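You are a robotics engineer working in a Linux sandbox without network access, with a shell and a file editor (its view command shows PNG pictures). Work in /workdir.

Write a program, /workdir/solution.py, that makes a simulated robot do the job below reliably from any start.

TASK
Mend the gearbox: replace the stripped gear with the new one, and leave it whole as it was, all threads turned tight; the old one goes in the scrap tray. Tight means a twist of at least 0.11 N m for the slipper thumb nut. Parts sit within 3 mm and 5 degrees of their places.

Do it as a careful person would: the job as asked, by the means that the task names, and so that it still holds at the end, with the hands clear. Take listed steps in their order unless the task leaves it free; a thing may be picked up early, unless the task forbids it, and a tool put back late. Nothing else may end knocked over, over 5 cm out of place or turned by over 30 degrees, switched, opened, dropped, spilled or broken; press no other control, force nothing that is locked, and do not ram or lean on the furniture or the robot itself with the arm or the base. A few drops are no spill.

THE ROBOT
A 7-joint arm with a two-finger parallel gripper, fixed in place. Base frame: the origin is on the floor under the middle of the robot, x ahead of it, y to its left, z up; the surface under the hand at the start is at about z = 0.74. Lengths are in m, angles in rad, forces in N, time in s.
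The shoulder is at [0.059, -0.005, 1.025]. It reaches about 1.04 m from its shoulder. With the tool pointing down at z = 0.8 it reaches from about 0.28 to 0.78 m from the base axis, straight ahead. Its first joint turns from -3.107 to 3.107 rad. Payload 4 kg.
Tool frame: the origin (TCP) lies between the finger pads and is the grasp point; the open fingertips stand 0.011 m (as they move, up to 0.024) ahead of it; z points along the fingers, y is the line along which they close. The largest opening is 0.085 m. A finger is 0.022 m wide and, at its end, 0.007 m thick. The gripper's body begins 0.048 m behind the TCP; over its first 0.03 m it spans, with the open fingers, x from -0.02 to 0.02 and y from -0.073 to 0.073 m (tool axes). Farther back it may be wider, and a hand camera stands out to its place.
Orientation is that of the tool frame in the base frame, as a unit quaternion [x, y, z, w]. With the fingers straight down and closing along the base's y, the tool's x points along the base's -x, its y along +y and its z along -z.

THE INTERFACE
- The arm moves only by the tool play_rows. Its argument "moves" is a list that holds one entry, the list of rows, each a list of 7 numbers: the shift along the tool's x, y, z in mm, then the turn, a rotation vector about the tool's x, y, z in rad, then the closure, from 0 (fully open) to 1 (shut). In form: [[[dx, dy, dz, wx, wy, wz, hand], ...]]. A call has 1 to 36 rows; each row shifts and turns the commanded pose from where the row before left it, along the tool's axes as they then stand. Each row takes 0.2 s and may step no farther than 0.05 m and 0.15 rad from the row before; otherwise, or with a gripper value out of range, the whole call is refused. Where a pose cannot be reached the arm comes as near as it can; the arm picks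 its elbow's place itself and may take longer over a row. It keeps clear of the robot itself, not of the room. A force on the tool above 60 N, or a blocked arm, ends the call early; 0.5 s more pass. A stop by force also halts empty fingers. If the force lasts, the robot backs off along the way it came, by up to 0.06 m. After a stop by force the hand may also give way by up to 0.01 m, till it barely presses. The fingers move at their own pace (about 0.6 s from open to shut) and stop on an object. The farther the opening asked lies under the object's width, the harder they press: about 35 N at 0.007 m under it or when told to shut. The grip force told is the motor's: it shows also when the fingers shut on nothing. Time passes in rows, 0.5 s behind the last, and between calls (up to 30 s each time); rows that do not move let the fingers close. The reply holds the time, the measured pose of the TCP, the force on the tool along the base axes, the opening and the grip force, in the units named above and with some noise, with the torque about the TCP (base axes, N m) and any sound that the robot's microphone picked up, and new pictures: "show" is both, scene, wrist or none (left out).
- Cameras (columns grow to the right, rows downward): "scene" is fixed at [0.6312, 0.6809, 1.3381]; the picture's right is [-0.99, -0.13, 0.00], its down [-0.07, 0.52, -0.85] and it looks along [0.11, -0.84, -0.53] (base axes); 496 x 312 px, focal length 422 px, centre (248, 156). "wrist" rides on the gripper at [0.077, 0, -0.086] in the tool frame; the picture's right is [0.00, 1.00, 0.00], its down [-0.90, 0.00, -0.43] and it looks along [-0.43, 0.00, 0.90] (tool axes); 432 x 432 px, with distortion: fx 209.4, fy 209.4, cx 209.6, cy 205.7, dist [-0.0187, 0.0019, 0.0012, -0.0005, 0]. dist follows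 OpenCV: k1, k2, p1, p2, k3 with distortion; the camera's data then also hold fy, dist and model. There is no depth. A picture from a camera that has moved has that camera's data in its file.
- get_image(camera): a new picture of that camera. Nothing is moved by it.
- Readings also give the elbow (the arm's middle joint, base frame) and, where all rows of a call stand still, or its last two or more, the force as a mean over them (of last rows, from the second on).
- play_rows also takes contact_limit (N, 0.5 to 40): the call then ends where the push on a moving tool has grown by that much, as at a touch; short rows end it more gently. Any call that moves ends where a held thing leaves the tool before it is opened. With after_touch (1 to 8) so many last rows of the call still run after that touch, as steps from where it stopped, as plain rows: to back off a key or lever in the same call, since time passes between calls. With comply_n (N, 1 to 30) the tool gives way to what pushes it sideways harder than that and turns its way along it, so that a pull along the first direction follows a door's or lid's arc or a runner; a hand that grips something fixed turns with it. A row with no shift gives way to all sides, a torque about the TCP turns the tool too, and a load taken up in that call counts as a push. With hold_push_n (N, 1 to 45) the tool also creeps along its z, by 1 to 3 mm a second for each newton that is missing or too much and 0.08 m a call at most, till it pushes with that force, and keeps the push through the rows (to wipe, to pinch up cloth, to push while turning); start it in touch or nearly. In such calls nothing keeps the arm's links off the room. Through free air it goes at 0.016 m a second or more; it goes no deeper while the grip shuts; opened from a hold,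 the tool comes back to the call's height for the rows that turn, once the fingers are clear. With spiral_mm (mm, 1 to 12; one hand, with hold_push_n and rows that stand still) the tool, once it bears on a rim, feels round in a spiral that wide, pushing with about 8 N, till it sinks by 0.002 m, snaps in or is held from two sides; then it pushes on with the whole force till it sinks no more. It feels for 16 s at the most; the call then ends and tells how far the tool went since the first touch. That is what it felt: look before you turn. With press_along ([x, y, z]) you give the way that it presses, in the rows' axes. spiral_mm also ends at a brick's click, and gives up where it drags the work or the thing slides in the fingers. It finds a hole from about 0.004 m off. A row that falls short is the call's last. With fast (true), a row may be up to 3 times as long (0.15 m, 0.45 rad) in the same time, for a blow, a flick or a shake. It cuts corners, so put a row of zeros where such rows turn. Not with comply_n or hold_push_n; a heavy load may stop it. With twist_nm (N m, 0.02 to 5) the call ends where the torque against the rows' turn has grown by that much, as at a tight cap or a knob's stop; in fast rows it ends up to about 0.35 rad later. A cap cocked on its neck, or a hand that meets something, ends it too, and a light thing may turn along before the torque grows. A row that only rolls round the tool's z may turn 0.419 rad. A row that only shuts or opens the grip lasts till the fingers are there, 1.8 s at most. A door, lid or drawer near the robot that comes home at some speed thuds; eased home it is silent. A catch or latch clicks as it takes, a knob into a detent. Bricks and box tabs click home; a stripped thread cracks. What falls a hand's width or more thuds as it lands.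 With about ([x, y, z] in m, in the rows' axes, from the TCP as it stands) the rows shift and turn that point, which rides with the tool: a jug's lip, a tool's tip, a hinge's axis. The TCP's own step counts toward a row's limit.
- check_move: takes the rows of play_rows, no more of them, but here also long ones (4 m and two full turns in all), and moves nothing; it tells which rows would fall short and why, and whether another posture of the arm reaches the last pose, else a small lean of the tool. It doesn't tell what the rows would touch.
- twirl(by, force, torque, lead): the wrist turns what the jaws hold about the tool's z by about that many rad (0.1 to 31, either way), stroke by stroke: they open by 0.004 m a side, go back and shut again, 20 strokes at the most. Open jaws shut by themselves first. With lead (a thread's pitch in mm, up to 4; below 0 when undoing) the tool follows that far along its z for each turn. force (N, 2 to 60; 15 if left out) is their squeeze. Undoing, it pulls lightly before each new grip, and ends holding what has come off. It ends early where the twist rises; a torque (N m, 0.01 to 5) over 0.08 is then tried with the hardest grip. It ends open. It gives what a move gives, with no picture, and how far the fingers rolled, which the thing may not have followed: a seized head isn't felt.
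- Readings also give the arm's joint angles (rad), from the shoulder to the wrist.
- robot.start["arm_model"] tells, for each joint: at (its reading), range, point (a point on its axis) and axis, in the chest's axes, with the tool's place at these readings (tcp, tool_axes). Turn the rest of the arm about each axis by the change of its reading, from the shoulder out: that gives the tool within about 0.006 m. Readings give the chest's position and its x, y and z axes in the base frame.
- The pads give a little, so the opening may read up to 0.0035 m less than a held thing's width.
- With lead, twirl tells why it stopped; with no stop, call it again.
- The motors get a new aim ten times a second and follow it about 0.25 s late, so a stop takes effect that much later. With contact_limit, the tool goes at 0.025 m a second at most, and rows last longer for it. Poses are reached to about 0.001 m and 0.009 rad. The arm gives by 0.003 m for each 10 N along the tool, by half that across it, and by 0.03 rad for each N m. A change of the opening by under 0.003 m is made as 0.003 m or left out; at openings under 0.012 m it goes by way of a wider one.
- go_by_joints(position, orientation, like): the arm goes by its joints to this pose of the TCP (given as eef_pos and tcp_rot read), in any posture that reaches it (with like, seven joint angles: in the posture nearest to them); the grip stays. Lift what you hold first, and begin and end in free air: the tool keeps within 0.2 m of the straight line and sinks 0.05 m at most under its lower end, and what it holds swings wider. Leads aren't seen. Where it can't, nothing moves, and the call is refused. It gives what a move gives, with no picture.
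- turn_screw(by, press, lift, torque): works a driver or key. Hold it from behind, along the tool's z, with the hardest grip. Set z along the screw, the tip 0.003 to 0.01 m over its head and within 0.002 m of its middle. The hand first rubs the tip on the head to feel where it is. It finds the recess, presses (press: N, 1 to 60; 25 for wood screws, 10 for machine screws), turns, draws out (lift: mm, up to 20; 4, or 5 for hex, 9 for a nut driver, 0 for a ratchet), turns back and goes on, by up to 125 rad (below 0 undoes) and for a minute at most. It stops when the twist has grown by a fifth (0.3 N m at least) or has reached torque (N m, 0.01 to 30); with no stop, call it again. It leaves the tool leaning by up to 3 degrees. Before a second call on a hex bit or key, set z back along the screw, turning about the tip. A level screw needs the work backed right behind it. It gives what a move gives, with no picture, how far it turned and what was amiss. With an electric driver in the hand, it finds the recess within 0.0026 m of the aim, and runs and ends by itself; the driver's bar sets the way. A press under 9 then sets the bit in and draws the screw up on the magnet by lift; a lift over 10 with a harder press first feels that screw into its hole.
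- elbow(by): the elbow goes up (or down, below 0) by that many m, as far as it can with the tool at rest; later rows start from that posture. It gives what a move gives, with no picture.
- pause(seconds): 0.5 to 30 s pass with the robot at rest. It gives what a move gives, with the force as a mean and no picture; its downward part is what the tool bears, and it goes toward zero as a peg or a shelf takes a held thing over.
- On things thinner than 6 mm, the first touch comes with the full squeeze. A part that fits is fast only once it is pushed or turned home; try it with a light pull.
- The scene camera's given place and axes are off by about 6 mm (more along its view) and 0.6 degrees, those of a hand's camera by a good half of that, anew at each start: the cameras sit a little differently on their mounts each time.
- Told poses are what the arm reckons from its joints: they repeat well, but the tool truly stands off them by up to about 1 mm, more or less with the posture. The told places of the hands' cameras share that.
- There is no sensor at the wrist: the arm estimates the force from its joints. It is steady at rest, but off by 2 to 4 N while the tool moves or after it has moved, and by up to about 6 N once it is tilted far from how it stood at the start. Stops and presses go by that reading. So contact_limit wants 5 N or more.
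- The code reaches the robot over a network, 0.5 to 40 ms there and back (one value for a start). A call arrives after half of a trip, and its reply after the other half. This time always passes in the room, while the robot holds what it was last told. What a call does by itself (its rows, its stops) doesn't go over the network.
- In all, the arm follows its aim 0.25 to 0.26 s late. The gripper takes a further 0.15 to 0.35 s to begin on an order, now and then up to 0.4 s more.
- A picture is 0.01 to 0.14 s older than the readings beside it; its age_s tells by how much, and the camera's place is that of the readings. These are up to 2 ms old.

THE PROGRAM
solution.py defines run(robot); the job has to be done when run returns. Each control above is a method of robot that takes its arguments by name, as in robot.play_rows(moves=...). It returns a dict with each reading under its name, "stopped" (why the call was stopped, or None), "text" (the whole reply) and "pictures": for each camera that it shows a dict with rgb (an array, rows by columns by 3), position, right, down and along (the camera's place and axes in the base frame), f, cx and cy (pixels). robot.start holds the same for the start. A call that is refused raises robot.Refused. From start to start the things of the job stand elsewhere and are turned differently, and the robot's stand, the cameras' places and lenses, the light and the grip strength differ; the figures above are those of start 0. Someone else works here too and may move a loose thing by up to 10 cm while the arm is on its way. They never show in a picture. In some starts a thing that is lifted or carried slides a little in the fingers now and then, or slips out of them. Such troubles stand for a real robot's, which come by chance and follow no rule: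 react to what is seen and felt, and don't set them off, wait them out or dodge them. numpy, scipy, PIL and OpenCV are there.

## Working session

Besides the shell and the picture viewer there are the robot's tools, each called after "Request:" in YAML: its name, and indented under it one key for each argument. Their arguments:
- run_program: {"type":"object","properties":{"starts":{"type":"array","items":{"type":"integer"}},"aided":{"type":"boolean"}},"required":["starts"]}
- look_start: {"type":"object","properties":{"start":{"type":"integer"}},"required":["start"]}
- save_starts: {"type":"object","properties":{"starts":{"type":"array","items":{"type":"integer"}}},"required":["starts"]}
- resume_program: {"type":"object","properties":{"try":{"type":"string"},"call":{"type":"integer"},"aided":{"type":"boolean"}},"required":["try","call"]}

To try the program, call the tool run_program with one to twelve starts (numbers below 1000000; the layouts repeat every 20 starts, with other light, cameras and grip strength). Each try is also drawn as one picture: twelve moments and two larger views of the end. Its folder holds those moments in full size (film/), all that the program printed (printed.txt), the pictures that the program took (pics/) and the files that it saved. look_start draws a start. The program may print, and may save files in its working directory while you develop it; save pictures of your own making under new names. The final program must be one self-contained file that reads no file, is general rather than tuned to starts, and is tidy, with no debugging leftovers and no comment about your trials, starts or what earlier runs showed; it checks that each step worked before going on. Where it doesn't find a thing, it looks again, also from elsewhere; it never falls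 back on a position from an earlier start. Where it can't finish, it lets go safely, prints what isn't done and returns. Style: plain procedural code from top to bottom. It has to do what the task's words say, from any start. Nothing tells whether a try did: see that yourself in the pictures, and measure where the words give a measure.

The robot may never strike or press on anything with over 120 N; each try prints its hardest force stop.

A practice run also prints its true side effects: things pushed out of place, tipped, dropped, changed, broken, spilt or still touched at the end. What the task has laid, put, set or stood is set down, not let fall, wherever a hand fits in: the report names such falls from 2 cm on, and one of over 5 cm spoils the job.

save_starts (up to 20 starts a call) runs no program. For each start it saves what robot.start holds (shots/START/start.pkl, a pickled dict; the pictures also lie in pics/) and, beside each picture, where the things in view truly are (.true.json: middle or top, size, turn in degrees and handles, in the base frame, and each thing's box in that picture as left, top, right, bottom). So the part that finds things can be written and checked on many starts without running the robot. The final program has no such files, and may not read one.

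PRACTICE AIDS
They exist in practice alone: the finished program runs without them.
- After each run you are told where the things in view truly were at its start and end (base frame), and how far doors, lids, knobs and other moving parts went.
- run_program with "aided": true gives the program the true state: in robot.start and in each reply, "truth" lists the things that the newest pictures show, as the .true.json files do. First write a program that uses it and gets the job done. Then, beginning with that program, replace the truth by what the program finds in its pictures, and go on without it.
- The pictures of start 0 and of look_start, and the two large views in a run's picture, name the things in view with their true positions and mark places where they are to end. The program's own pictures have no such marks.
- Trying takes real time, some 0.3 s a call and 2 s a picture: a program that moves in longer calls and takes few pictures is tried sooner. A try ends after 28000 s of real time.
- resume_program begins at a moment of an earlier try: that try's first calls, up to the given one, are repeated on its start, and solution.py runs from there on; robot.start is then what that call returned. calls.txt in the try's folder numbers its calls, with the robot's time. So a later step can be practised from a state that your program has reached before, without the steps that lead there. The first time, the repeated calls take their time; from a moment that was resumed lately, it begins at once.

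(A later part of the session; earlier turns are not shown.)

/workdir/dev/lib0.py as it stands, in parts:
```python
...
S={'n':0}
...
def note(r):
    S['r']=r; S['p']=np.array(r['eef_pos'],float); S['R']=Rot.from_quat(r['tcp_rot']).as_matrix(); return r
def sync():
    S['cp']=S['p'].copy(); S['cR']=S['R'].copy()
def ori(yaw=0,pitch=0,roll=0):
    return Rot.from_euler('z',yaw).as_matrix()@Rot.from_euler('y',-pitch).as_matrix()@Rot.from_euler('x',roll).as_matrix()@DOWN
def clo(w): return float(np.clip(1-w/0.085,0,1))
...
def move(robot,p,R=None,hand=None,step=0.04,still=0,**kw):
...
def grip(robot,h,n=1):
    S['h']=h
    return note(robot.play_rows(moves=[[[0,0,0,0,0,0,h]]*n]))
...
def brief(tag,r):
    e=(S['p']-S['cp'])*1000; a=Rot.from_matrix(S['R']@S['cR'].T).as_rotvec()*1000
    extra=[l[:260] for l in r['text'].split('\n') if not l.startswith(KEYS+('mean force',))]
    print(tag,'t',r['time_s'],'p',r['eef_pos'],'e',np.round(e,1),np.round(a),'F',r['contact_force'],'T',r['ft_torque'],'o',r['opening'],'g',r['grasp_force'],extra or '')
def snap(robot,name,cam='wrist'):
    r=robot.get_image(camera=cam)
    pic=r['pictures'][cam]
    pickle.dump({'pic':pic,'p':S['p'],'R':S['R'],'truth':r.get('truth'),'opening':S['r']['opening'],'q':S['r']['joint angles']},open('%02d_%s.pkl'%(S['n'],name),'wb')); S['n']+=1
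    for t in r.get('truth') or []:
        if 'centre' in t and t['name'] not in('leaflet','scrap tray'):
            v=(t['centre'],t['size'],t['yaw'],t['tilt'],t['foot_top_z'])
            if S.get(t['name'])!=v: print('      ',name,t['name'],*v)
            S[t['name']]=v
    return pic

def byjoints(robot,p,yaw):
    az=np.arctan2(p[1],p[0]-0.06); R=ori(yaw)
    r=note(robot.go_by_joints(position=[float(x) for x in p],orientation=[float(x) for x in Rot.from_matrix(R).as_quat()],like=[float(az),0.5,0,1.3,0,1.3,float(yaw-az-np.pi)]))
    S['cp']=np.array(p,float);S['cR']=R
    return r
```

```bash
cd /workdir; d=$(ls -d runs/* | tail -1); echo $d; grep -v "^over\|^side\|^\[\]" $d/printed.txt | sed 's/ t [0-9.]* p / /; s/: the force on the tool changed.*//; s/\[.mean force[^]]*\].//' | cut -c1-200
```

```text
runs/007_start1
grip [0.5007, 0.0198, 0.7996] e [ 0.3 -0.1 -0.1] [ 1. -1.  3.] F [0.9, 0.1, 1.0] T [-0.06, 0.25, 0.01] o 0.0244 g 38.8 
       cover new gear [0.64, -0.1, 0.815] [0.043, 0.043, 0.006] -90.0 0 [0.811, 0.818]
       cover slipper plate [0.64, -0.1, 0.823] [0.032, 0.032, 0.011] -90.0 0 [0.818, 0.829]
       cover slipper spring [0.64, -0.1, 0.835] [0.013, 0.012, 0.013] -90.0 0 [0.829, 0.842]
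       cover slipper thumb nut [0.64, -0.1, 0.847] [0.02, 0.02, 0.01] -43.0 0 [0.842, 0.852]
       cover gear cover [0.64, -0.107, 0.898] [0.069, 0.054, 0.054] -90.0 0 [0.87, 0.925]
       cover stripped gear [0.63, -0.285, 0.747] [0.043, 0.043, 0.006] -90.0 0 [0.744, 0.75]
cover (0, 0, 0) [ -0.3   0.  861.6] [-0.9, 1.6, 0.6] 0.0269 STOP []
       cover gear cover [0.64, -0.108, 0.889] [0.069, 0.054, 0.054] -90.0 0 [0.861, 0.916]
cover (1, 0, 0) [  0.4  -0.3 861.9] [-0.7, 1.6, 1.0] 0.0269 STOP []
       cover gear cover [0.641, -0.107, 0.888] [0.069, 0.054, 0.054] -90.0 0 [0.86, 0.915]
cover (2, 0, 0) [  2.3   0.  889.2] [0.1, 1.0, 1.2] 0.0269 STOP []
       cover gear cover [0.642, -0.107, 0.888] [0.069, 0.054, 0.054] -90.0 0 [0.861, 0.916]
cover (3, 0, 0) [  3.4   0.  889.1] [0.3, 2.0, 1.0] 0.0269 STOP []
       cover gear cover [0.643, -0.107, 0.889] [0.069, 0.054, 0.054] -90.0 0 [0.861, 0.916]
cover (0, 1, 0) [  0.    0.3 861.8] [0.5, -1.1, 0.7] 0.0269 STOP []
       cover gear cover [0.64, -0.107, 0.89] [0.069, 0.054, 0.054] -92.0 0 [0.862, 0.917]
cover (0, 2, 0) [ -0.4   2.1 888.7] [-1.0, 0.9, 1.1] 0.0269 STOP []
       cover gear cover [0.64, -0.105, 0.889] [0.069, 0.054, 0.054] -92.0 0 [0.862, 0.917]
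cover (0, 3, 0) [ -0.1   3.4 888.5] [-1.0, 0.4, 0.4] 0.0269 STOP []
       cover gear cover [0.64, -0.104, 0.889] [0.069, 0.054, 0.054] -92.0 0 [0.861, 0.916]
cover (0, 0, 0.04) [ -0.1  -0.1 861.1] [-0.4, -0.1, 0.4] 0.0269 STOP []
       cover gear cover [0.641, -0.108, 0.889] [0.069, 0.054, 0.054] -90.0 0 [0.861, 0.916]
cover (0, 0, 0.08) [ -0.3  -0.2 861.1] [0.1, 0.5, 1.4] 0.0269 STOP []
       cover gear cover [0.64, -0.108, 0.888] [0.069, 0.054, 0.054] -88.0 0 [0.861, 0.916]
cover (0, 0, 0.15) [ -0.5  -0.1 862.3] [0.6, 2.0, 1.1] 0.0269 STOP []
       cover gear cover [0.641, -0.108, 0.889] [0.069, 0.054, 0.054] -84.0 0 [0.861, 0.916]
touch [0.6397, -0.1005, 0.8613] e [-0.3 -0.5  0. ] [ 3. -3.  3.] F [-1.1, 0.7, 1.0] T [-0.16, -0.15, 0.1] o 0.0269 g 38.9 ["stopped in row 31
push [0.6398, -0.1005, 0.8613] e [-0.2 -0.5  1. ] [ 3. -3.  3.] F [-1.0, 0.6, 2.9] T [-0.15, -0.12, 0.1] o 0.0269 g 38.6 
push [0.6398, -0.1005, 0.8612] e [-0.2 -0.5  1.9] [ 4. -1.  3.] F [-1.2, 0.6, 4.6] T [-0.12, -0.06, 0.11] o 0.0269 g 38.5 
push [0.6399, -0.1005, 0.8611] e [-0.1 -0.5  2.8] [ 4. -1.  3.] F [-1.4, 0.8, 5.9] T [-0.1, -0.02, 0.1] o 0.0269 g 38.6 
push [0.64, -0.1005, 0.8611] e [ 0.  -0.5  3.8] [ 4. -1.  3.] F [-1.9, 0.9, 7.5] T [-0.12, -0.01, 0.1] o 0.0269 g 38.8 
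push [0.6402, -0.1005, 0.8611] e [ 0.2 -0.5  4.8] [ 4. -1.  3.] F [-2.3, 0.9, 9.0] T [-0.08, 0.02, 0.1] o 0.0269 g 38.4 
push [0.6404, -0.1003, 0.8607] e [ 0.4 -0.3  5.4] [ 4. -1.  3.] F [-3.1, 0.9, 10.6] T [-0.09, 0.0, 0.1] o 0.0269 g 38.8 
push [0.6403, -0.1003, 0.8607] e [ 0.3 -0.3  6.4] [ 6. -3.  3.] F [-2.4, 0.5, 11.7] T [-0.11, 0.04, 0.1] o 0.0269 g 39.0 
push [0.6404, -0.1003, 0.8606] e [ 0.4 -0.3  7.3] [ 4. -1.  3.] F [-4.0, 1.1, 13.5] T [-0.11, 0.07, 0.12] o 0.0269 g 38.9 
       coverin gear cover [0.64, -0.108, 0.829] [0.069, 0.054, 0.054] -92.0 0 [0.802, 0.857]
up [0.6396, -0.1004, 0.9305] e [-0.4 -0.4  0.5] [ 3. -3.  3.] F [-0.5, 1.5, -1.8] T [-0.37, -0.07, -0.03] o 0.0269 g 39.2 
open yaw -102.3 [-0.22, 0.06, 0.09] [0.1, 1.2, -0.5] 0.8695 ]
free yaw -103.8 [-0.24, 0.09, 0.03] [0.2, 1.2, -0.4] 0.8695 ]
free yaw -105.5 [-0.14, 0.21, 0.08] [0.9, 1.1, -0.4] 0.8692 ]
free yaw -107.2 [-0.22, 0.24, 0.04] [0.8, 1.4, 0.4] 0.8695 ]
shut yaw -107.2 [-0.2, 0.37, 0.03] [0.4, 1.6, 0.5] 0.8695 ]
0 yaw -110.0 [-0.42, 0.15, 0.12] [0.4, 2.3, -0.3] 0.8695 ]
1 yaw -113.0 [-0.34, -0.01, 0.04] [-0.5, 0.7, 0.4] 0.8695 ]
2 yaw -115.6 [-0.27, 0.09, 0.06] [-1.9, -0.3, -0.4] 0.8695 ]
3 yaw -118.8 [-0.3, 0.02, 0.04] [0.1, 1.1, -1.0] 0.8695 ]
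4 yaw -121.4 [-0.19, 0.16, 0.05] [0.8, 1.3, -0.6] 0.8695 ]
       t slipper thumb nut [0.64, -0.1, 0.847] [0.02, 0.02, 0.01] -46.0 0 [0.842, 0.852]
       t gear cover [0.5, 0.013, 0.767] [0.069, 0.054, 0.054] -95.0 0 [0.74, 0.794]
5 yaw -124.3 [-0.34, 0.25, 0.11] [1.5, 1.6, -0.7] 0.8695 ]
6 yaw -127.0 [-0.28, 0.16, 0.2] [0.1, 1.4, 0.7] 0.8695 ]
7 yaw -129.9 [-0.17, -0.05, 0.16] [-0.5, 0.7, -0.6] 0.8695 ]
8 yaw -132.8 [-0.2, -0.11, 0.12] [-0.9, 1.1, -0.5] 0.8695 ]
9 yaw -135.7 [-0.08, -0.19, 0.19] [-1.0, 0.2, -0.5] 0.8694 ]
       t slipper thumb nut [0.64, -0.1, 0.847] [0.02, 0.02, 0.01] -58.0 0 [0.842, 0.852]
10 yaw -138.8 [-0.11, -0.13, 0.07] [-0.4, 0.1, -0.5] 0.8694 ]
11 yaw -141.4 [-0.28, 0.06, 0.12] [-0.1, 1.0, 0.7] 0.8694 ]
12 yaw -144.1 [-0.19, 0.02, 0.19] [0.6, 0.7, -0.2] 0.8694 ]
13 yaw -147.1 [0.0, 0.21, 0.16] [0.7, 0.4, 0.0] 0.8694 ]
14 yaw -150.0 [-0.22, 0.05, 0.25] [0.3, 0.1, -0.6] 0.8694 ]
       t slipper thumb nut [0.64, -0.1, 0.847] [0.02, 0.02, 0.01] -67.0 0 [0.842, 0.852]
15 yaw -152.7 [-0.16, 0.11, 0.22] [-0.6, 0.4, -0.4] 0.8694 ]
16 yaw -155.8 [-0.12, 0.14, 0.0] [0.6, 0.4, 0.0] 0.8693 ]
17 yaw -158.4 [-0.09, 0.19, -0.06] [0.7, 0.3, -0.1] 0.8693 ]
18 yaw -161.7 [-0.21, 0.05, 0.06] [-0.6, 0.2, 0.8] 0.8693 ]
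19 yaw -164.5 [-0.08, 0.01, 0.02] [-0.3, -0.1, -0.1] 0.8693 ]
       t slipper thumb nut [0.64, -0.1, 0.847] [0.02, 0.02, 0.01] -68.0 0 [0.842, 0.852]
20 yaw -167.3 [0.03, 0.13, -0.02] [1.6, -0.4, 0.0] 0.8692 ]
21 yaw -170.4 [-0.04, 0.09, -0.07] [-0.1, 0.7, 0.8] 0.8693 ]
22 yaw -172.7 [-0.32, 0.17, 0.06] [-0.6, 0.7, 0.6] 0.8692 ]
23 yaw -175.6 [-0.18, 0.18, 0.11] [0.3, 0.8, 0.1] 0.8692 ]
24 yaw -178.6 [-0.02, 0.08, 0.19] [0.2, 0.7, 0.0] 0.8692 ]
       t slipper thumb nut [0.64, -0.1, 0.847] [0.02, 0.02, 0.01] -69.0 0 [0.842, 0.852]
25 yaw 178.7 [-0.01, -0.01, 0.24] [-0.5, -0.3, -0.2] 0.8692 ]
26 yaw 175.8 [-0.04, 0.07, 0.11] [-0.2, -0.7, -0.2] 0.8691 ]
27 yaw 173.0 [-0.23, 0.15, 0.18] [0.7, 0.6, 0.4] 0.8691 ]
28 yaw 169.8 [0.03, 0.03, 0.03] [0.7, 0.5, -0.4] 0.869 ]
29 yaw 166.9 [-0.02, -0.07, 0.13] [-1.0, 1.1, -0.1] 0.869 ]
       t slipper thumb nut [0.64, -0.1, 0.847] [0.02, 0.02, 0.01] -70.0 0 [0.842, 0.852]
30 yaw 164.1 [-0.14, 0.02, 0.1] [-0.6, 2.0, -0.5] 0.869 ]
31 yaw 161.2 [-0.24, -0.13, -0.13] [-0.5, 2.3, -0.7] 0.869 ]
32 yaw 158.4 [-0.25, 0.07, -0.1] [0.0, 1.8, -0.5] 0.869 ]
33 yaw 155.6 [-0.36, 0.18, 0.09] [1.1, 1.9, 0.2] 0.869 ]
34 yaw 152.7 [-0.2, 0.04, 0.07] [-0.1, 1.1, -0.4] 0.869 ]
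35 yaw 149.9 [-0.06, 0.03, 0.07] [-0.6, 0.5, 0.3] 0.869 ]
36 yaw 147.1 [-0.27, 0.04, 0.11] [-0.8, -1.2, -1.0] 0.869 ]
37 yaw 144.1 [-0.41, 0.29, 0.06] [-0.2, 0.5, -1.7] 0.869 ]
38 yaw 141.5 [-0.3, 0.06, 0.07] [0.1, -1.9, -1.4] 0.869 ]
39 yaw 138.4 [-0.26, 0.11, 0.12] [-0.2, -2.4, -0.7] 0.869 ]
       t slipper thumb nut [0.64, -0.1, 0.847] [0.02, 0.02, 0.01] -72.0 0 [0.842, 0.852]
40 yaw 135.4 [-0.03, 0.08, 0.14] [-1.1, -2.1, -0.4] 0.8689 ]
41 yaw 132.8 [-0.03, 0.1, 0.08] [-1.1, -2.4, -1.2] 0.8689 ]
42 yaw 129.9 [-0.03, 0.09, 0.01] [-2.3, -3.4, 0.0] 0.8689 ]
43 yaw 126.8 [-0.11, 0.37, 0.0] [-1.3, -2.7, -0.3] 0.8688 ]
44 yaw 123.9 [-0.09, 0.3, 0.09] [-0.9, -2.9, -0.3] 0.8687 ]
```

```bash
cd /workdir; cat > dev/e6.py <<'EOF'
def run(robot):
    np.set_printoptions(suppress=True)
    note(robot.pause(seconds=0.5)); sync(); S['h']=clo(0.03)
    g=np.array([0.64,-0.1,0])
    Z=lambda z,o=g: o+[0,0,z]
    R=ori(np.pi/2)
    move(robot,Z(0.92),R)
    byjoints(robot,Z(0.92),np.pi/2)
    pk=np.array([0.5004,0.0199,0])
    move(robot,Z(0.92,pk),R,hand=clo(0.045)); move(robot,Z(0.82,pk),R); move(robot,Z(0.7997,pk),R,step=0.005,contact_limit=8)
    brief('grip',grip(robot,1)); move(robot,Z(0.93,pk),R);move(robot,Z(0.93),R); snap(robot,'cover')
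    r=move(robot,Z(0.855),step=0.002,contact_limit=5); brief('touch',r)
    for i in range(10):
        r=move(robot,S['cp']-[0,0,0.0015],still=2); brief('push',r)
        if 'heard' in r['text']: break
    snap(robot,'coverin')
    move(robot,Z(0.8605))
    for i in range(5): brief('up',move(robot,S['cp']+[0,0,0.001],still=2))
    brief('up',move(robot,Z(0.93),step=0.005))
    move(robot,Z(0.93,pk),R);move(robot,Z(0.81,pk),R);move(robot,Z(0.79,pk),R,step=0.002,contact_limit=5);grip(robot,clo(0.045));move(robot,Z(0.93,pk),R)
    yaw=lambda: round(np.degrees(np.arctan2(-S['R'][1,0],-S['R'][0,0]))%360,1)
    def roll(n,h,tw,st=0.05):
        y0=yaw()
        r=note(robot.play_rows(moves=[[[0,0,0,0,0,st,h]]*n],twist_nm=tw)); print('tw',tw,y0,'->',yaw(),r['ft_torque'],r['opening'],(r['stopped'] or '')[:70],[l for l in r['text'].split('\n') if 'heard' in l]); sync()
    for tw in (0.08,0.12,0.16,0.2):
        byjoints(robot,Z(0.92),4.6); roll(36,S['h'],tw)
    for tw in (0.12,0.16,0.2,0.25,0.3,0.4,0.6):
        byjoints(robot,Z(0.92),4.6); move(robot,Z(0.90),hand=clo(0.032)); move(robot,Z(0.867),step=0.005)
        grip(robot,1); roll(30,1,tw); grip(robot,clo(0.032)); snap(robot,'t'); move(robot,Z(0.92))
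    byjoints(robot,Z(0.92),4.6); move(robot,Z(0.867),step=0.005)
    for tq in (0.2,0.3,0.5,1.0):
        r=note(robot.twirl(by=4,lead=0.8,force=60,torque=tq)); brief('twirl %g'%tq,r); snap(robot,'tw')
EOF
cat dev/lib0.py dev/e6.py > solution.py
```

```text
(no output)
```

Request:
resume_program:
  try: "006_start1"
  call: 329
  aided: true

```text
start 1: the program ran to its end; ended at 1091 s after 108 calls; force stops 0; side effects: none; picture: runs/008_start1/film.png
truly, at the start (base frame, m): new gear middle [0.625, 0.055, 0.761], turned -90.0 degrees; slipper plate middle [0.64, -0.1, 0.823], turned -90.0 degrees; slipper thumb nut middle [0.64, -0.1, 0.847], turned -90.0 degrees; gear cover middle [0.64, -0.108, 0.828], turned -90.0 degrees; stripped gear middle [0.64, -0.1, 0.815], turned -90.0 degrees; scrap tray top [0.63, -0.285, 0.744], turned -90.0 degrees
truly, at the end (base frame, m): new gear middle [0.64, -0.1, 0.815], turned -90.0 degrees; slipper plate middle [0.64, -0.1, 0.823], turned -90.0 degrees; slipper spring middle [0.64, -0.1, 0.835], turned -91.0 degrees; slipper thumb nut middle [0.64, -0.1, 0.847], turned -79.0 degrees; gear cover middle [0.501, 0.012, 0.767], turned -90.0 degrees; stripped gear middle [0.63, -0.285, 0.747], turned -90.0 degrees; scrap tray top [0.63, -0.285, 0.744], turned -90.0 degrees; scrap tray middle [0.63, -0.285, 0.754], turned -90.0 degrees; leaflet middle [0.929, -0.209, 0.873], turned -98.0 degrees
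w by the amount asked; the commanded p []
       t slipper thumb nut [0.64, -0.1, 0.847] [0.02, 0.02, 0.01] -46.0 0 [0.842, 0.852]
       t gear cover [0.501, 0.012, 0.767] [0.069, 0.054, 0.054] -90.0 0 [0.74, 0.794]
tw 0.16 263.5 -> 263.0 [-0.13, -0.05, 0.02] 0.0196 stopped in row 2: the torque grew by the amount asked; the commanded p []
       t slipper thumb nut [0.64, -0.1, 0.847] [0.02, 0.02, 0.01] -48.0 0 [0.842, 0.852]
tw 0.2 263.7 -> 261.1 [-0.32, -0.08, -0.05] 0.0196 stopped in row 3: the torque grew by the amount asked; the commanded p []
       t slipper thumb nut [0.64, -0.1, 0.847] [0.02, 0.02, 0.01] -52.0 0 [0.842, 0.852]
tw 0.25 263.5 -> 249.2 [-0.17, 0.02, -0.03] 0.0196 stopped in row 6: the torque grew by the amount asked; the commanded p []
       t slipper thumb nut [0.64, -0.1, 0.847] [0.02, 0.02, 0.01] -62.0 0 [0.842, 0.852]
tw 0.3 263.5 -> 243.3 [0.0, 0.15, 0.09] 0.0196 stopped in row 8: the torque grew by the amount asked; the commanded p []
       t slipper thumb nut [0.64, -0.1, 0.847] [0.02, 0.02, 0.01] -66.0 0 [0.842, 0.852]
tw 0.4 263.4 -> 178.1 [0.0, 0.08, 0.4] 0.0196  []
       t slipper thumb nut [0.64, -0.1, 0.847] [0.02, 0.02, 0.01] -69.0 0 [0.842, 0.852]
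tw 0.6 263.7 -> 178.2 [-0.29, 0.29, 0.27] 0.0196  []
       t slipper thumb nut [0.64, -0.1, 0.847] [0.02, 0.02, 0.01] -72.0 0 [0.842, 0.852]
twirl 0.2 t 1010.3 p [0.6399, -0.1007, 0.8668] e [-0.1 -0.7 -0.2] [  6.  -0. -12.] F [0.4, -0.4, 0.0] T [-0.11, 0.19, 0.08] o 0.0297 g 0.0 ['fingers rolled: 0.017', 'strokes: 2', 'stopped: the twist at the wrist rose to the torque asked for']
twirl 0.3 t 1034.2 p [0.6397, -0.1013, 0.8667] e [-0.3 -1.3 -0.3] [   7.   -4. 2228.] F [-0.8, 0.8, 0.0] T [-0.16, 0.0, 0.0] o 0.0304 g 0.0 ['fingers rolled: 3.997', 'strokes: 3']
       tw slipper thumb nut [0.64, -0.1, 0.847] [0.02, 0.02, 0.01] -75.0 0 [0.842, 0.852]
twirl 0.5 t 1059.5 p [0.6403, -0.1002, 0.8669] e [ 0.3 -0.2 -0.1] [   6.   -6. 1390.] F [0.3, 1.5, -0.4] T [-0.38, 0.13, -0.02] o 0.0299 g 0.1 ['fingers rolled: 3.997', 'strokes: 2']
       tw slipper thumb nut [0.64, -0.1, 0.847] [0.02, 0.02, 0.01] -77.0 0 [0.842, 0.852]
twirl 1 t 1090.6 p [0.6396, -0.0997, 0.8669] e [-0.4  0.3 -0.1] [    1.    11. -2597.] F [-0.1, 0.4, -0.6] T [-0.04, 0.14, 0.08] o 0.0304 g 0.0 ['fingers rolled: 3.997', 'strokes: 3']
       tw slipper spring [0.64, -0.1, 0.835] [0.013, 0.012, 0.013] -91.0 0 [0.829, 0.842]
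       tw slipper thumb nut [0.64, -0.1, 0.847] [0.02, 0.02, 0.01] -79.0 0 [0.842, 0.852]
```

```bash
cd /workdir; d=$(ls -d runs/* | tail -1); echo $d; grep -v "^over\|^side\|^\[\]" $d/printed.txt | sed 's/ t [0-9.]* p / /; s/: the force on the tool changed.*//; s/\[.mean force[^]]*\].//' | cut -c1-300
```

```text
runs/008_start1
grip [0.5005, 0.0201, 0.7994] e [ 0.1  0.2 -0.3] [ 3. -0.  3.] F [1.2, 0.4, 0.1] T [-0.16, 0.31, -0.01] o 0.0244 g 38.4 
       cover new gear [0.64, -0.1, 0.815] [0.043, 0.043, 0.006] -90.0 0 [0.811, 0.818]
       cover slipper plate [0.64, -0.1, 0.823] [0.032, 0.032, 0.011] -90.0 0 [0.818, 0.829]
       cover slipper thumb nut [0.64, -0.1, 0.847] [0.02, 0.02, 0.01] -43.0 0 [0.842, 0.852]
       cover gear cover [0.64, -0.108, 0.898] [0.069, 0.054, 0.054] -90.0 0 [0.871, 0.925]
       cover stripped gear [0.63, -0.285, 0.747] [0.043, 0.043, 0.006] -90.0 0 [0.744, 0.75]
touch [0.64, -0.1001, 0.8616] e [ 0.  -0.1  0. ] [ 3. -0.  3.] F [-0.1, 1.2, 1.2] T [-0.16, 0.1, 0.07] o 0.0269 g 38.4 ["stopped in row 36
push [0.6401, -0.1001, 0.8615] e [ 0.1 -0.1  1.4] [ 3. -0.  3.] F [-0.6, 1.1, 3.9] T [-0.14, 0.16, 0.07] o 0.0269 g 38.9 
push [0.6403, -0.1002, 0.8614] e [ 0.3 -0.2  2.8] [ 3. -0.  3.] F [-0.7, 1.2, 5.3] T [-0.14, 0.24, 0.03] o 0.0269 g 38.7 
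push [0.6403, -0.1002, 0.8614] e [ 0.3 -0.2  4.3] [1. 1. 3.] F [-1.4, 1.4, 7.0] T [-0.14, 0.25, 0.06] o 0.0269 g 39.2 
push [0.6404, -0.1003, 0.8614] e [ 0.4 -0.3  5.8] [ 3. -0.  3.] F [-2.5, 1.3, 9.8] T [-0.11, 0.27, 0.06] o 0.0269 g 39.2 
push [0.6405, -0.1003, 0.8613] e [ 0.5 -0.3  7.2] [ 3. -0.  3.] F [-3.1, 1.6, 11.4] T [-0.12, 0.29, 0.07] o 0.0269 g 38.8 
push [0.6405, -0.1004, 0.8613] e [ 0.5 -0.4  8.7] [ 3. -0.  3.] F [-4.1, 1.7, 14.3] T [-0.12, 0.31, 0.07] o 0.0269 g 39.1 
push [0.6405, -0.1003, 0.8612] e [ 0.5 -0.3 10.1] [ 1. -4.  1.] F [-3.7, 1.4, 15.5] T [-0.15, 0.29, 0.05] o 0.0269 g 39.1 
push [0.6405, -0.1003, 0.8612] e [ 0.5 -0.3 11.6] [ 1. -4.  1.] F [-4.7, 1.4, 18.6] T [-0.11, 0.32, 0.06] o 0.0269 g 39.0 
push [0.6406, -0.1002, 0.861] e [ 0.6 -0.2 12.9] [ 3. -6.  1.] F [-5.2, 1.5, 20.0] T [-0.1, 0.36, 0.07] o 0.0269 g 38.7 
push [0.64, -0.1001, 0.8598] e [ 0.  -0.1 13.2] [ 3. -6.  1.] F [-7.3, 1.3, 21.5] T [-0.05, 0.36, 0.04] o 0.0269 g 38.4 ['heard: snap']
       coverin slipper spring [0.64, -0.1, 0.835] [0.013, 0.012, 0.013] -90.0 0 [0.829, 0.842]
       coverin gear cover [0.64, -0.108, 0.828] [0.069, 0.054, 0.054] -90.0 0 [0.801, 0.856]
up [0.64, -0.1001, 0.8598] e [ 0.  -0.1 -1.7] [ 1. -4.  1.] F [0.5, 0.6, -2.0] T [-0.1, 0.04, 0.0] o 0.0269 g 38.5 
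up [0.64, -0.1001, 0.8599] e [ 0.  -0.1 -2.6] [ 1. -4.  3.] F [0.5, 0.5, -5.3] T [-0.09, 0.02, 0.03] o 0.0269 g 38.5 
up [0.64, -0.1001, 0.8599] e [ 0.  -0.1 -3.6] [ 1. -4.  3.] F [0.5, 0.6, -8.0] T [-0.08, 0.0, 0.02] o 0.0269 g 39.0 
up [0.64, -0.1001, 0.8598] e [ 0.  -0.1 -4.7] [ 1. -4.  3.] F [0.4, 0.6, -10.7] T [-0.08, 0.01, 0.01] o 0.0269 g 39.3 
up [0.64, -0.1002, 0.8599] e [ 0.  -0.2 -5.6] [ 1. -4.  3.] F [0.9, 0.6, -12.3] T [-0.1, -0.02, 0.02] o 0.0269 g 39.2 
up [0.6397, -0.1, 0.9304] e [-0.3  0.   0.4] [ 1. -1.  3.] F [-0.3, 1.5, -2.6] T [-0.2, -0.02, 0.02] o 0.0269 g 38.8 ['heard: pop']
tw 0.08 263.5 -> 254.5 [-0.09, 0.05, 0.03] 0.0449 stopped in row 4: the torque grew by the amount asked; the commanded p []
tw 0.12 263.7 -> 160.7 [-0.35, 0.03, 0.01] 0.0449  []
tw 0.16 263.5 -> 160.8 [0.02, 0.18, 0.04] 0.0449  []
tw 0.2 263.4 -> 160.7 [0.01, 0.06, 0.09] 0.0449  []
tw 0.12 263.4 -> 263.0 [-0.35, 0.14, -0.05] 0.0196 stopped in row 2: the torque grew by the amount asked; the commanded p []
       t slipper thumb nut [0.64, -0.1, 0.847] [0.02, 0.02, 0.01] -46.0 0 [0.842, 0.852]
       t gear cover [0.501, 0.012, 0.767] [0.069, 0.054, 0.054] -90.0 0 [0.74, 0.794]
tw 0.16 263.5 -> 263.0 [-0.13, -0.05, 0.02] 0.0196 stopped in row 2: the torque grew by the amount asked; the commanded p []
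       t slipper thumb nut [0.64, -0.1, 0.847] [0.02, 0.02, 0.01] -48.0 0 [0.842, 0.852]
tw 0.2 263.7 -> 261.1 [-0.32, -0.08, -0.05] 0.0196 stopped in row 3: the torque grew by the amount asked; the commanded p []
       t slipper thumb nut [0.64, -0.1, 0.847] [0.02, 0.02, 0.01] -52.0 0 [0.842, 0.852]
tw 0.25 263.5 -> 249.2 [-0.17, 0.02, -0.03] 0.0196 stopped in row 6: the torque grew by the amount asked; the commanded p []
       t slipper thumb nut [0.64, -0.1, 0.847] [0.02, 0.02, 0.01] -62.0 0 [0.842, 0.852]
tw 0.3 263.5 -> 243.3 [0.0, 0.15, 0.09] 0.0196 stopped in row 8: the torque grew by the amount asked; the commanded p []
       t slipper thumb nut [0.64, -0.1, 0.847] [0.02, 0.02, 0.01] -66.0 0 [0.842, 0.852]
tw 0.4 263.4 -> 178.1 [0.0, 0.08, 0.4] 0.0196  []
       t slipper thumb nut [0.64, -0.1, 0.847] [0.02, 0.02, 0.01] -69.0 0 [0.842, 0.852]
tw 0.6 263.7 -> 178.2 [-0.29, 0.29, 0.27] 0.0196  []
       t slipper thumb nut [0.64, -0.1, 0.847] [0.02, 0.02, 0.01] -72.0 0 [0.842, 0.852]
twirl 0.2 [0.6399, -0.1007, 0.8668] e [-0.1 -0.7 -0.2] [  6.  -0. -12.] F [0.4, -0.4, 0.0] T [-0.11, 0.19, 0.08] o 0.0297 g 0.0 ['fingers rolled: 0.017', 'strokes: 2', 'stopped: the twist at the wrist rose to the torque asked for']
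twirl 0.3 [0.6397, -0.1013, 0.8667] e [-0.3 -1.3 -0.3] [   7.   -4. 2228.] F [-0.8, 0.8, 0.0] T [-0.16, 0.0, 0.0] o 0.0304 g 0.0 ['fingers rolled: 3.997', 'strokes: 3']
       tw slipper thumb nut [0.64, -0.1, 0.847] [0.02, 0.02, 0.01] -75.0 0 [0.842, 0.852]
twirl 0.5 [0.6403, -0.1002, 0.8669] e [ 0.3 -0.2 -0.1] [   6.   -6. 1390.] F [0.3, 1.5, -0.4] T [-0.38, 0.13, -0.02] o 0.0299 g 0.1 ['fingers rolled: 3.997', 'strokes: 2']
       tw slipper thumb nut [0.64, -0.1, 0.847] [0.02, 0.02, 0.01] -77.0 0 [0.842, 0.852]
twirl 1 [0.6396, -0.0997, 0.8669] e [-0.4  0.3 -0.1] [    1.    11. -2597.] F [-0.1, 0.4, -0.6] T [-0.04, 0.14, 0.08] o 0.0304 g 0.0 ['fingers rolled: 3.997', 'strokes: 3']
       tw slipper spring [0.64, -0.1, 0.835] [0.013, 0.012, 0.013] -91.0 0 [0.829, 0.842]
       tw slipper thumb nut [0.64, -0.1, 0.847] [0.02, 0.02, 0.01] -79.0 0 [0.842, 0.852]
```

```bash
cd /workdir; cat > dev/e7.py <<'EOF'
def truth(robot,name,tag):
    snap(robot,tag)
    if name in S['seen']: return S['seen'][name]
    snap(robot,tag+'_scene','scene')
    return S['seen'].get(name)
def heard(r): return [l for l in r['text'].split('\n') if 'heard' in l]
def run(robot):
    np.set_printoptions(suppress=True)
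    note(robot.start); sync(); S['h']=0
    T={t['name']:t for t in robot.start['truth']}
    g=np.array(T['slipper thumb nut']['centre']); g[2]=0
    Z=lambda z,o=g: np.array([o[0],o[1],z])
    R=ori(np.pi/2)
    byjoints(robot,[0.5,0,1.1],np.pi/2); snap(robot,'over'); snap(robot,'overscene','scene')
    tray=np.array(truth(robot,'scrap tray','over2')['top' ] if 0 else [t for t in robot.start['truth'] if t['name']=='scrap tray'][0]['top'])
    move(robot,Z(0.98),R,still=2); snap(robot,'cal')
    for yaw,d,z in ((0.4,0,0.89),(np.pi/2,0,0.89),(np.pi,0,0.89),(4.6,0,0.89),(4.6,0.05,0.92),(np.pi/2,0.05,0.92),(np.pi/2,0,0.885)):
        o=ori(yaw); move(robot,Z(z)-o[:,0]*d,o,still=2); snap(robot,'cal')
    grip(robot,1); snap(robot,'shut')
    brief('touch',move(robot,Z(0.87),R,step=0.001,contact_limit=5))
    move(robot,Z(0.89),R); grip(robot,clo(0.045))
    px=g[0]-0.16 if tray[0]>g[0]-0.05 else g[0]-0.26
    spots={n:np.array([px,g[1]+d,0]) for n,d in (('gear cover',0.13),('slipper thumb nut',0.03),('slipper spring',-0.04),('slipper plate',-0.11))}
    def ok(r,tag):
        if r['stopped'] and 'as much as was asked' not in r['stopped'] or heard(r): brief('!!'+tag,r)
        return r
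    def held(tag):
        if S['r']['grasp_force']<3 or S['r']['opening']<0.008 or S['r']['stopped'] and 'le' in S['r']['stopped'] and 'asked' not in S['r']['stopped']:
            brief('LOST '+tag,S['r']); robot.pause(seconds=2); snap(robot,'lost');snap(robot,'lostscene','scene')
            grip(robot,0); move(robot,[S['p'][0],S['p'][1],0.98]); snap(robot,'lost'); raise SystemExit
    def go(p,tag,**k):
        r=ok(move(robot,p,R,**k),tag); held(tag); return r
    def park(pk,z,w,name):
        go(Z(0.925),name,step=0.008); snap(robot,name+'_up')
        go(Z(0.925,pk),name)
        go(Z(z+0.02,pk),name,still=2); snap(robot,name+'_held')
        brief('dn',move(robot,Z(z-0.008,pk),R,step=0.002,contact_limit=5))
        grip(robot,clo(w))
        move(robot,Z(z+0.04,pk),R,hand=clo(w)); move(robot,Z(z+0.045,pk),R,hand=0,still=2); snap(robot,name+'_park')
        move(robot,Z(0.925,pk),R); move(robot,Z(0.925),R)
    def fetch(full,pk,z,w,h,name):
        move(robot,Z(0.925),R);move(robot,Z(0.925,pk),R,hand=0,still=2)
        for i in range(3):
            t=truth(robot,full,name+'_far' if i==0 else name+'_near')
            c=np.array(t['centre'])
            if name=='cover': a=np.radians(t['yaw']); c=c-0.0078*np.array([np.cos(a),np.sin(a),0])
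            if i and np.linalg.norm((c-pk)[:2])<0.003: break
            if np.linalg.norm((c-pk)[:2])>0.003: print('MOVED',name,pk,c)
            pk=c
            move(robot,Z(z+0.045,pk),R,still=2)
        grip(robot,clo(w)); ok(move(robot,Z(z,pk),R,step=0.005,contact_limit=8,still=1),name); snap(robot,name+'_open')
        brief('grip',grip(robot,h)); snap(robot,name+'_gripped')
        go(Z(z+0.04,pk),name,step=0.008,still=2); snap(robot,name+'_lifted')
        go(Z(0.925,pk),name);go(Z(0.925),name)
    def insert(z0,zin,z1,name):
        go(Z(z0),name,still=2); snap(robot,name+'_over')
        r=move(robot,Z(zin),R,step=0.002,contact_limit=5); brief('try',r)
        if r['stopped'] and S['p'][2]>zin+0.003:
            r=note(robot.play_rows(moves=[[[0,0,0,0,0,0,S['h']]]*4],hold_push_n=8,spiral_mm=4)); sync(); S['cR']=R; brief('spiral',r)
        if z1:
            r=move(robot,Z(z1,S['cp']),R,step=0.002,contact_limit=7); brief('seat',r)
        snap(robot,name+'_in')
    def release(w,name):
        grip(robot,clo(w)); move(robot,Z(0.885,S['cp']),step=0.01); byjoints(robot,Z(0.89),np.pi/2); move(robot,Z(0.89),R,hand=0,still=2); snap(robot,name+'_done')
    move(robot,Z(0.861),R,step=0.005,contact_limit=8); brief('grip',grip(robot,1)); snap(robot,'cover_gripped')
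    park(spots['gear cover'],0.800,0.045,'cover')
    move(robot,Z(0.89),R,still=2); snap(robot,'stack'); grip(robot,clo(0.032)); move(robot,Z(0.8675),R,step=0.005,contact_limit=8)
    for i in range(4):
        r=note(robot.twirl(by=-25,lead=-0.8,force=30)); brief('twirl',r)
        if r['grasp_force']>3: break
    sync(); S['h']=1; snap(robot,'nut_off')
    ok(move(robot,S['cp']+[0,0,0.025],step=0.005),'nut'); held('nut'); ok(byjoints(robot,Z(0.925),np.pi/2),'nut'); held('nut')
    park(spots['slipper thumb nut'],0.765,0.035,'nut')
    for name,full,z,zp,w,h in (('spring','slipper spring',0.856,0.767,0.028,clo(0.007)),('plate','slipper plate',0.847,0.769,0.03,1),('old','scrap tray',0.8325,0.767,0.056,1)):
        move(robot,Z(0.89),R,still=2); snap(robot,name+'_on'); grip(robot,clo(w))
        move(robot,Z(z),R,step=0.005,contact_limit=8); brief('grip',grip(robot,h)); snap(robot,name+'_gripped')
        if name=='old':
            go(Z(0.925),name,step=0.008); snap(robot,'old_up'); go(Z(0.925,tray),name,still=2); snap(robot,'tray'); snap(robot,'trayscene','scene')
            t=S['seen'].get('scrap tray'); c=np.array(t.get('top',t.get('centre')))
            if np.linalg.norm((c-tray)[:2])>0.003: print('MOVED tray',tray,c)
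            spots[full]=c
            pk=c
            go(Z(0.925,pk),name);go(Z(0.80,pk),name,still=2); snap(robot,'old_held')
            brief('dn',move(robot,Z(0.759,pk),R,step=0.002,contact_limit=5)); grip(robot,clo(w)); move(robot,Z(0.925,pk),R,still=2); snap(robot,'old_park')
        else: park(spots[full],zp,w,name)
    move(robot,Z(0.925),R);move(robot,Z(0.885),R,hand=0,still=2); snap(robot,'bare')
    fetch('new gear',np.array(T['new gear']['centre']),0.7795,0.058,1,'new'); insert(0.882,0.862,0.828,'new'); release(0.056,'new')
    fetch('slipper plate',spots['slipper plate'],0.769,0.03,1,'plate'); insert(0.888,0.869,0.840,'plate'); release(0.03,'plate')
    fetch('slipper spring',spots['slipper spring'],0.767,0.028,clo(0.007),'spring'); insert(0.886,0.867,0.850,'spring'); release(0.028,'spring')
    fetch('slipper thumb nut',spots['slipper thumb nut'],0.766,0.035,1,'nut'); insert(0.885,0.870,None,'nut')
    for i in range(4):
        r=note(robot.twirl(by=25,lead=0.8,force=30,torque=0.22)); brief('twirl',r)
        if 'stopped' in r['text']: break
    sync(); S['h']=clo(0.032); release(0.032,'nut')
    fetch('gear cover',spots['gear cover'],0.800,0.045,1,'cover'); go(Z(0.925),'cover',still=2); snap(robot,'cover_over')
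    brief('seat',move(robot,Z(0.855),R,step=0.002,contact_limit=5))
    r=note(robot.play_rows(moves=[[[0,0,0,0,0,0,1]]*10],hold_push_n=28)); sync(); brief('push',r)
    release(0.045,'cover')
EOF
python3 - <<'EOF'
s=open('dev/lib0.py').read()
s=s.replace("    for t in r.get('truth') or []:\n","    S['seen']={t['name']:t for t in r.get('truth') or []}\n    for t in r.get('truth') or []:\n")
s=s.replace("t['name'] not in('leaflet','scrap tray')","t['name'] not in('leaflet',) and 'carton' not in t['name']").replace("v=(t['centre'],t['size'],t['yaw'],t['tilt'],t['foot_top_z'])","v=(t['centre'],t['yaw'],t['tilt'])")
s=s.replace("if S.get(t['name'])!=v: print('      ',name,t['name'],*v)","if S.get(t['name'])!=v: print('      ',name,t['name'],*v,'rel',np.round((np.array(t['centre'])-S['p'])*1000,1))")
s=s.replace("open('%02d_%s.pkl'","open('%03d_%s.pkl'")
open('dev/lib0.py','w').write(s)
EOF
cat dev/lib0.py dev/e7.py > solution.py
```

```text
(no output)
```

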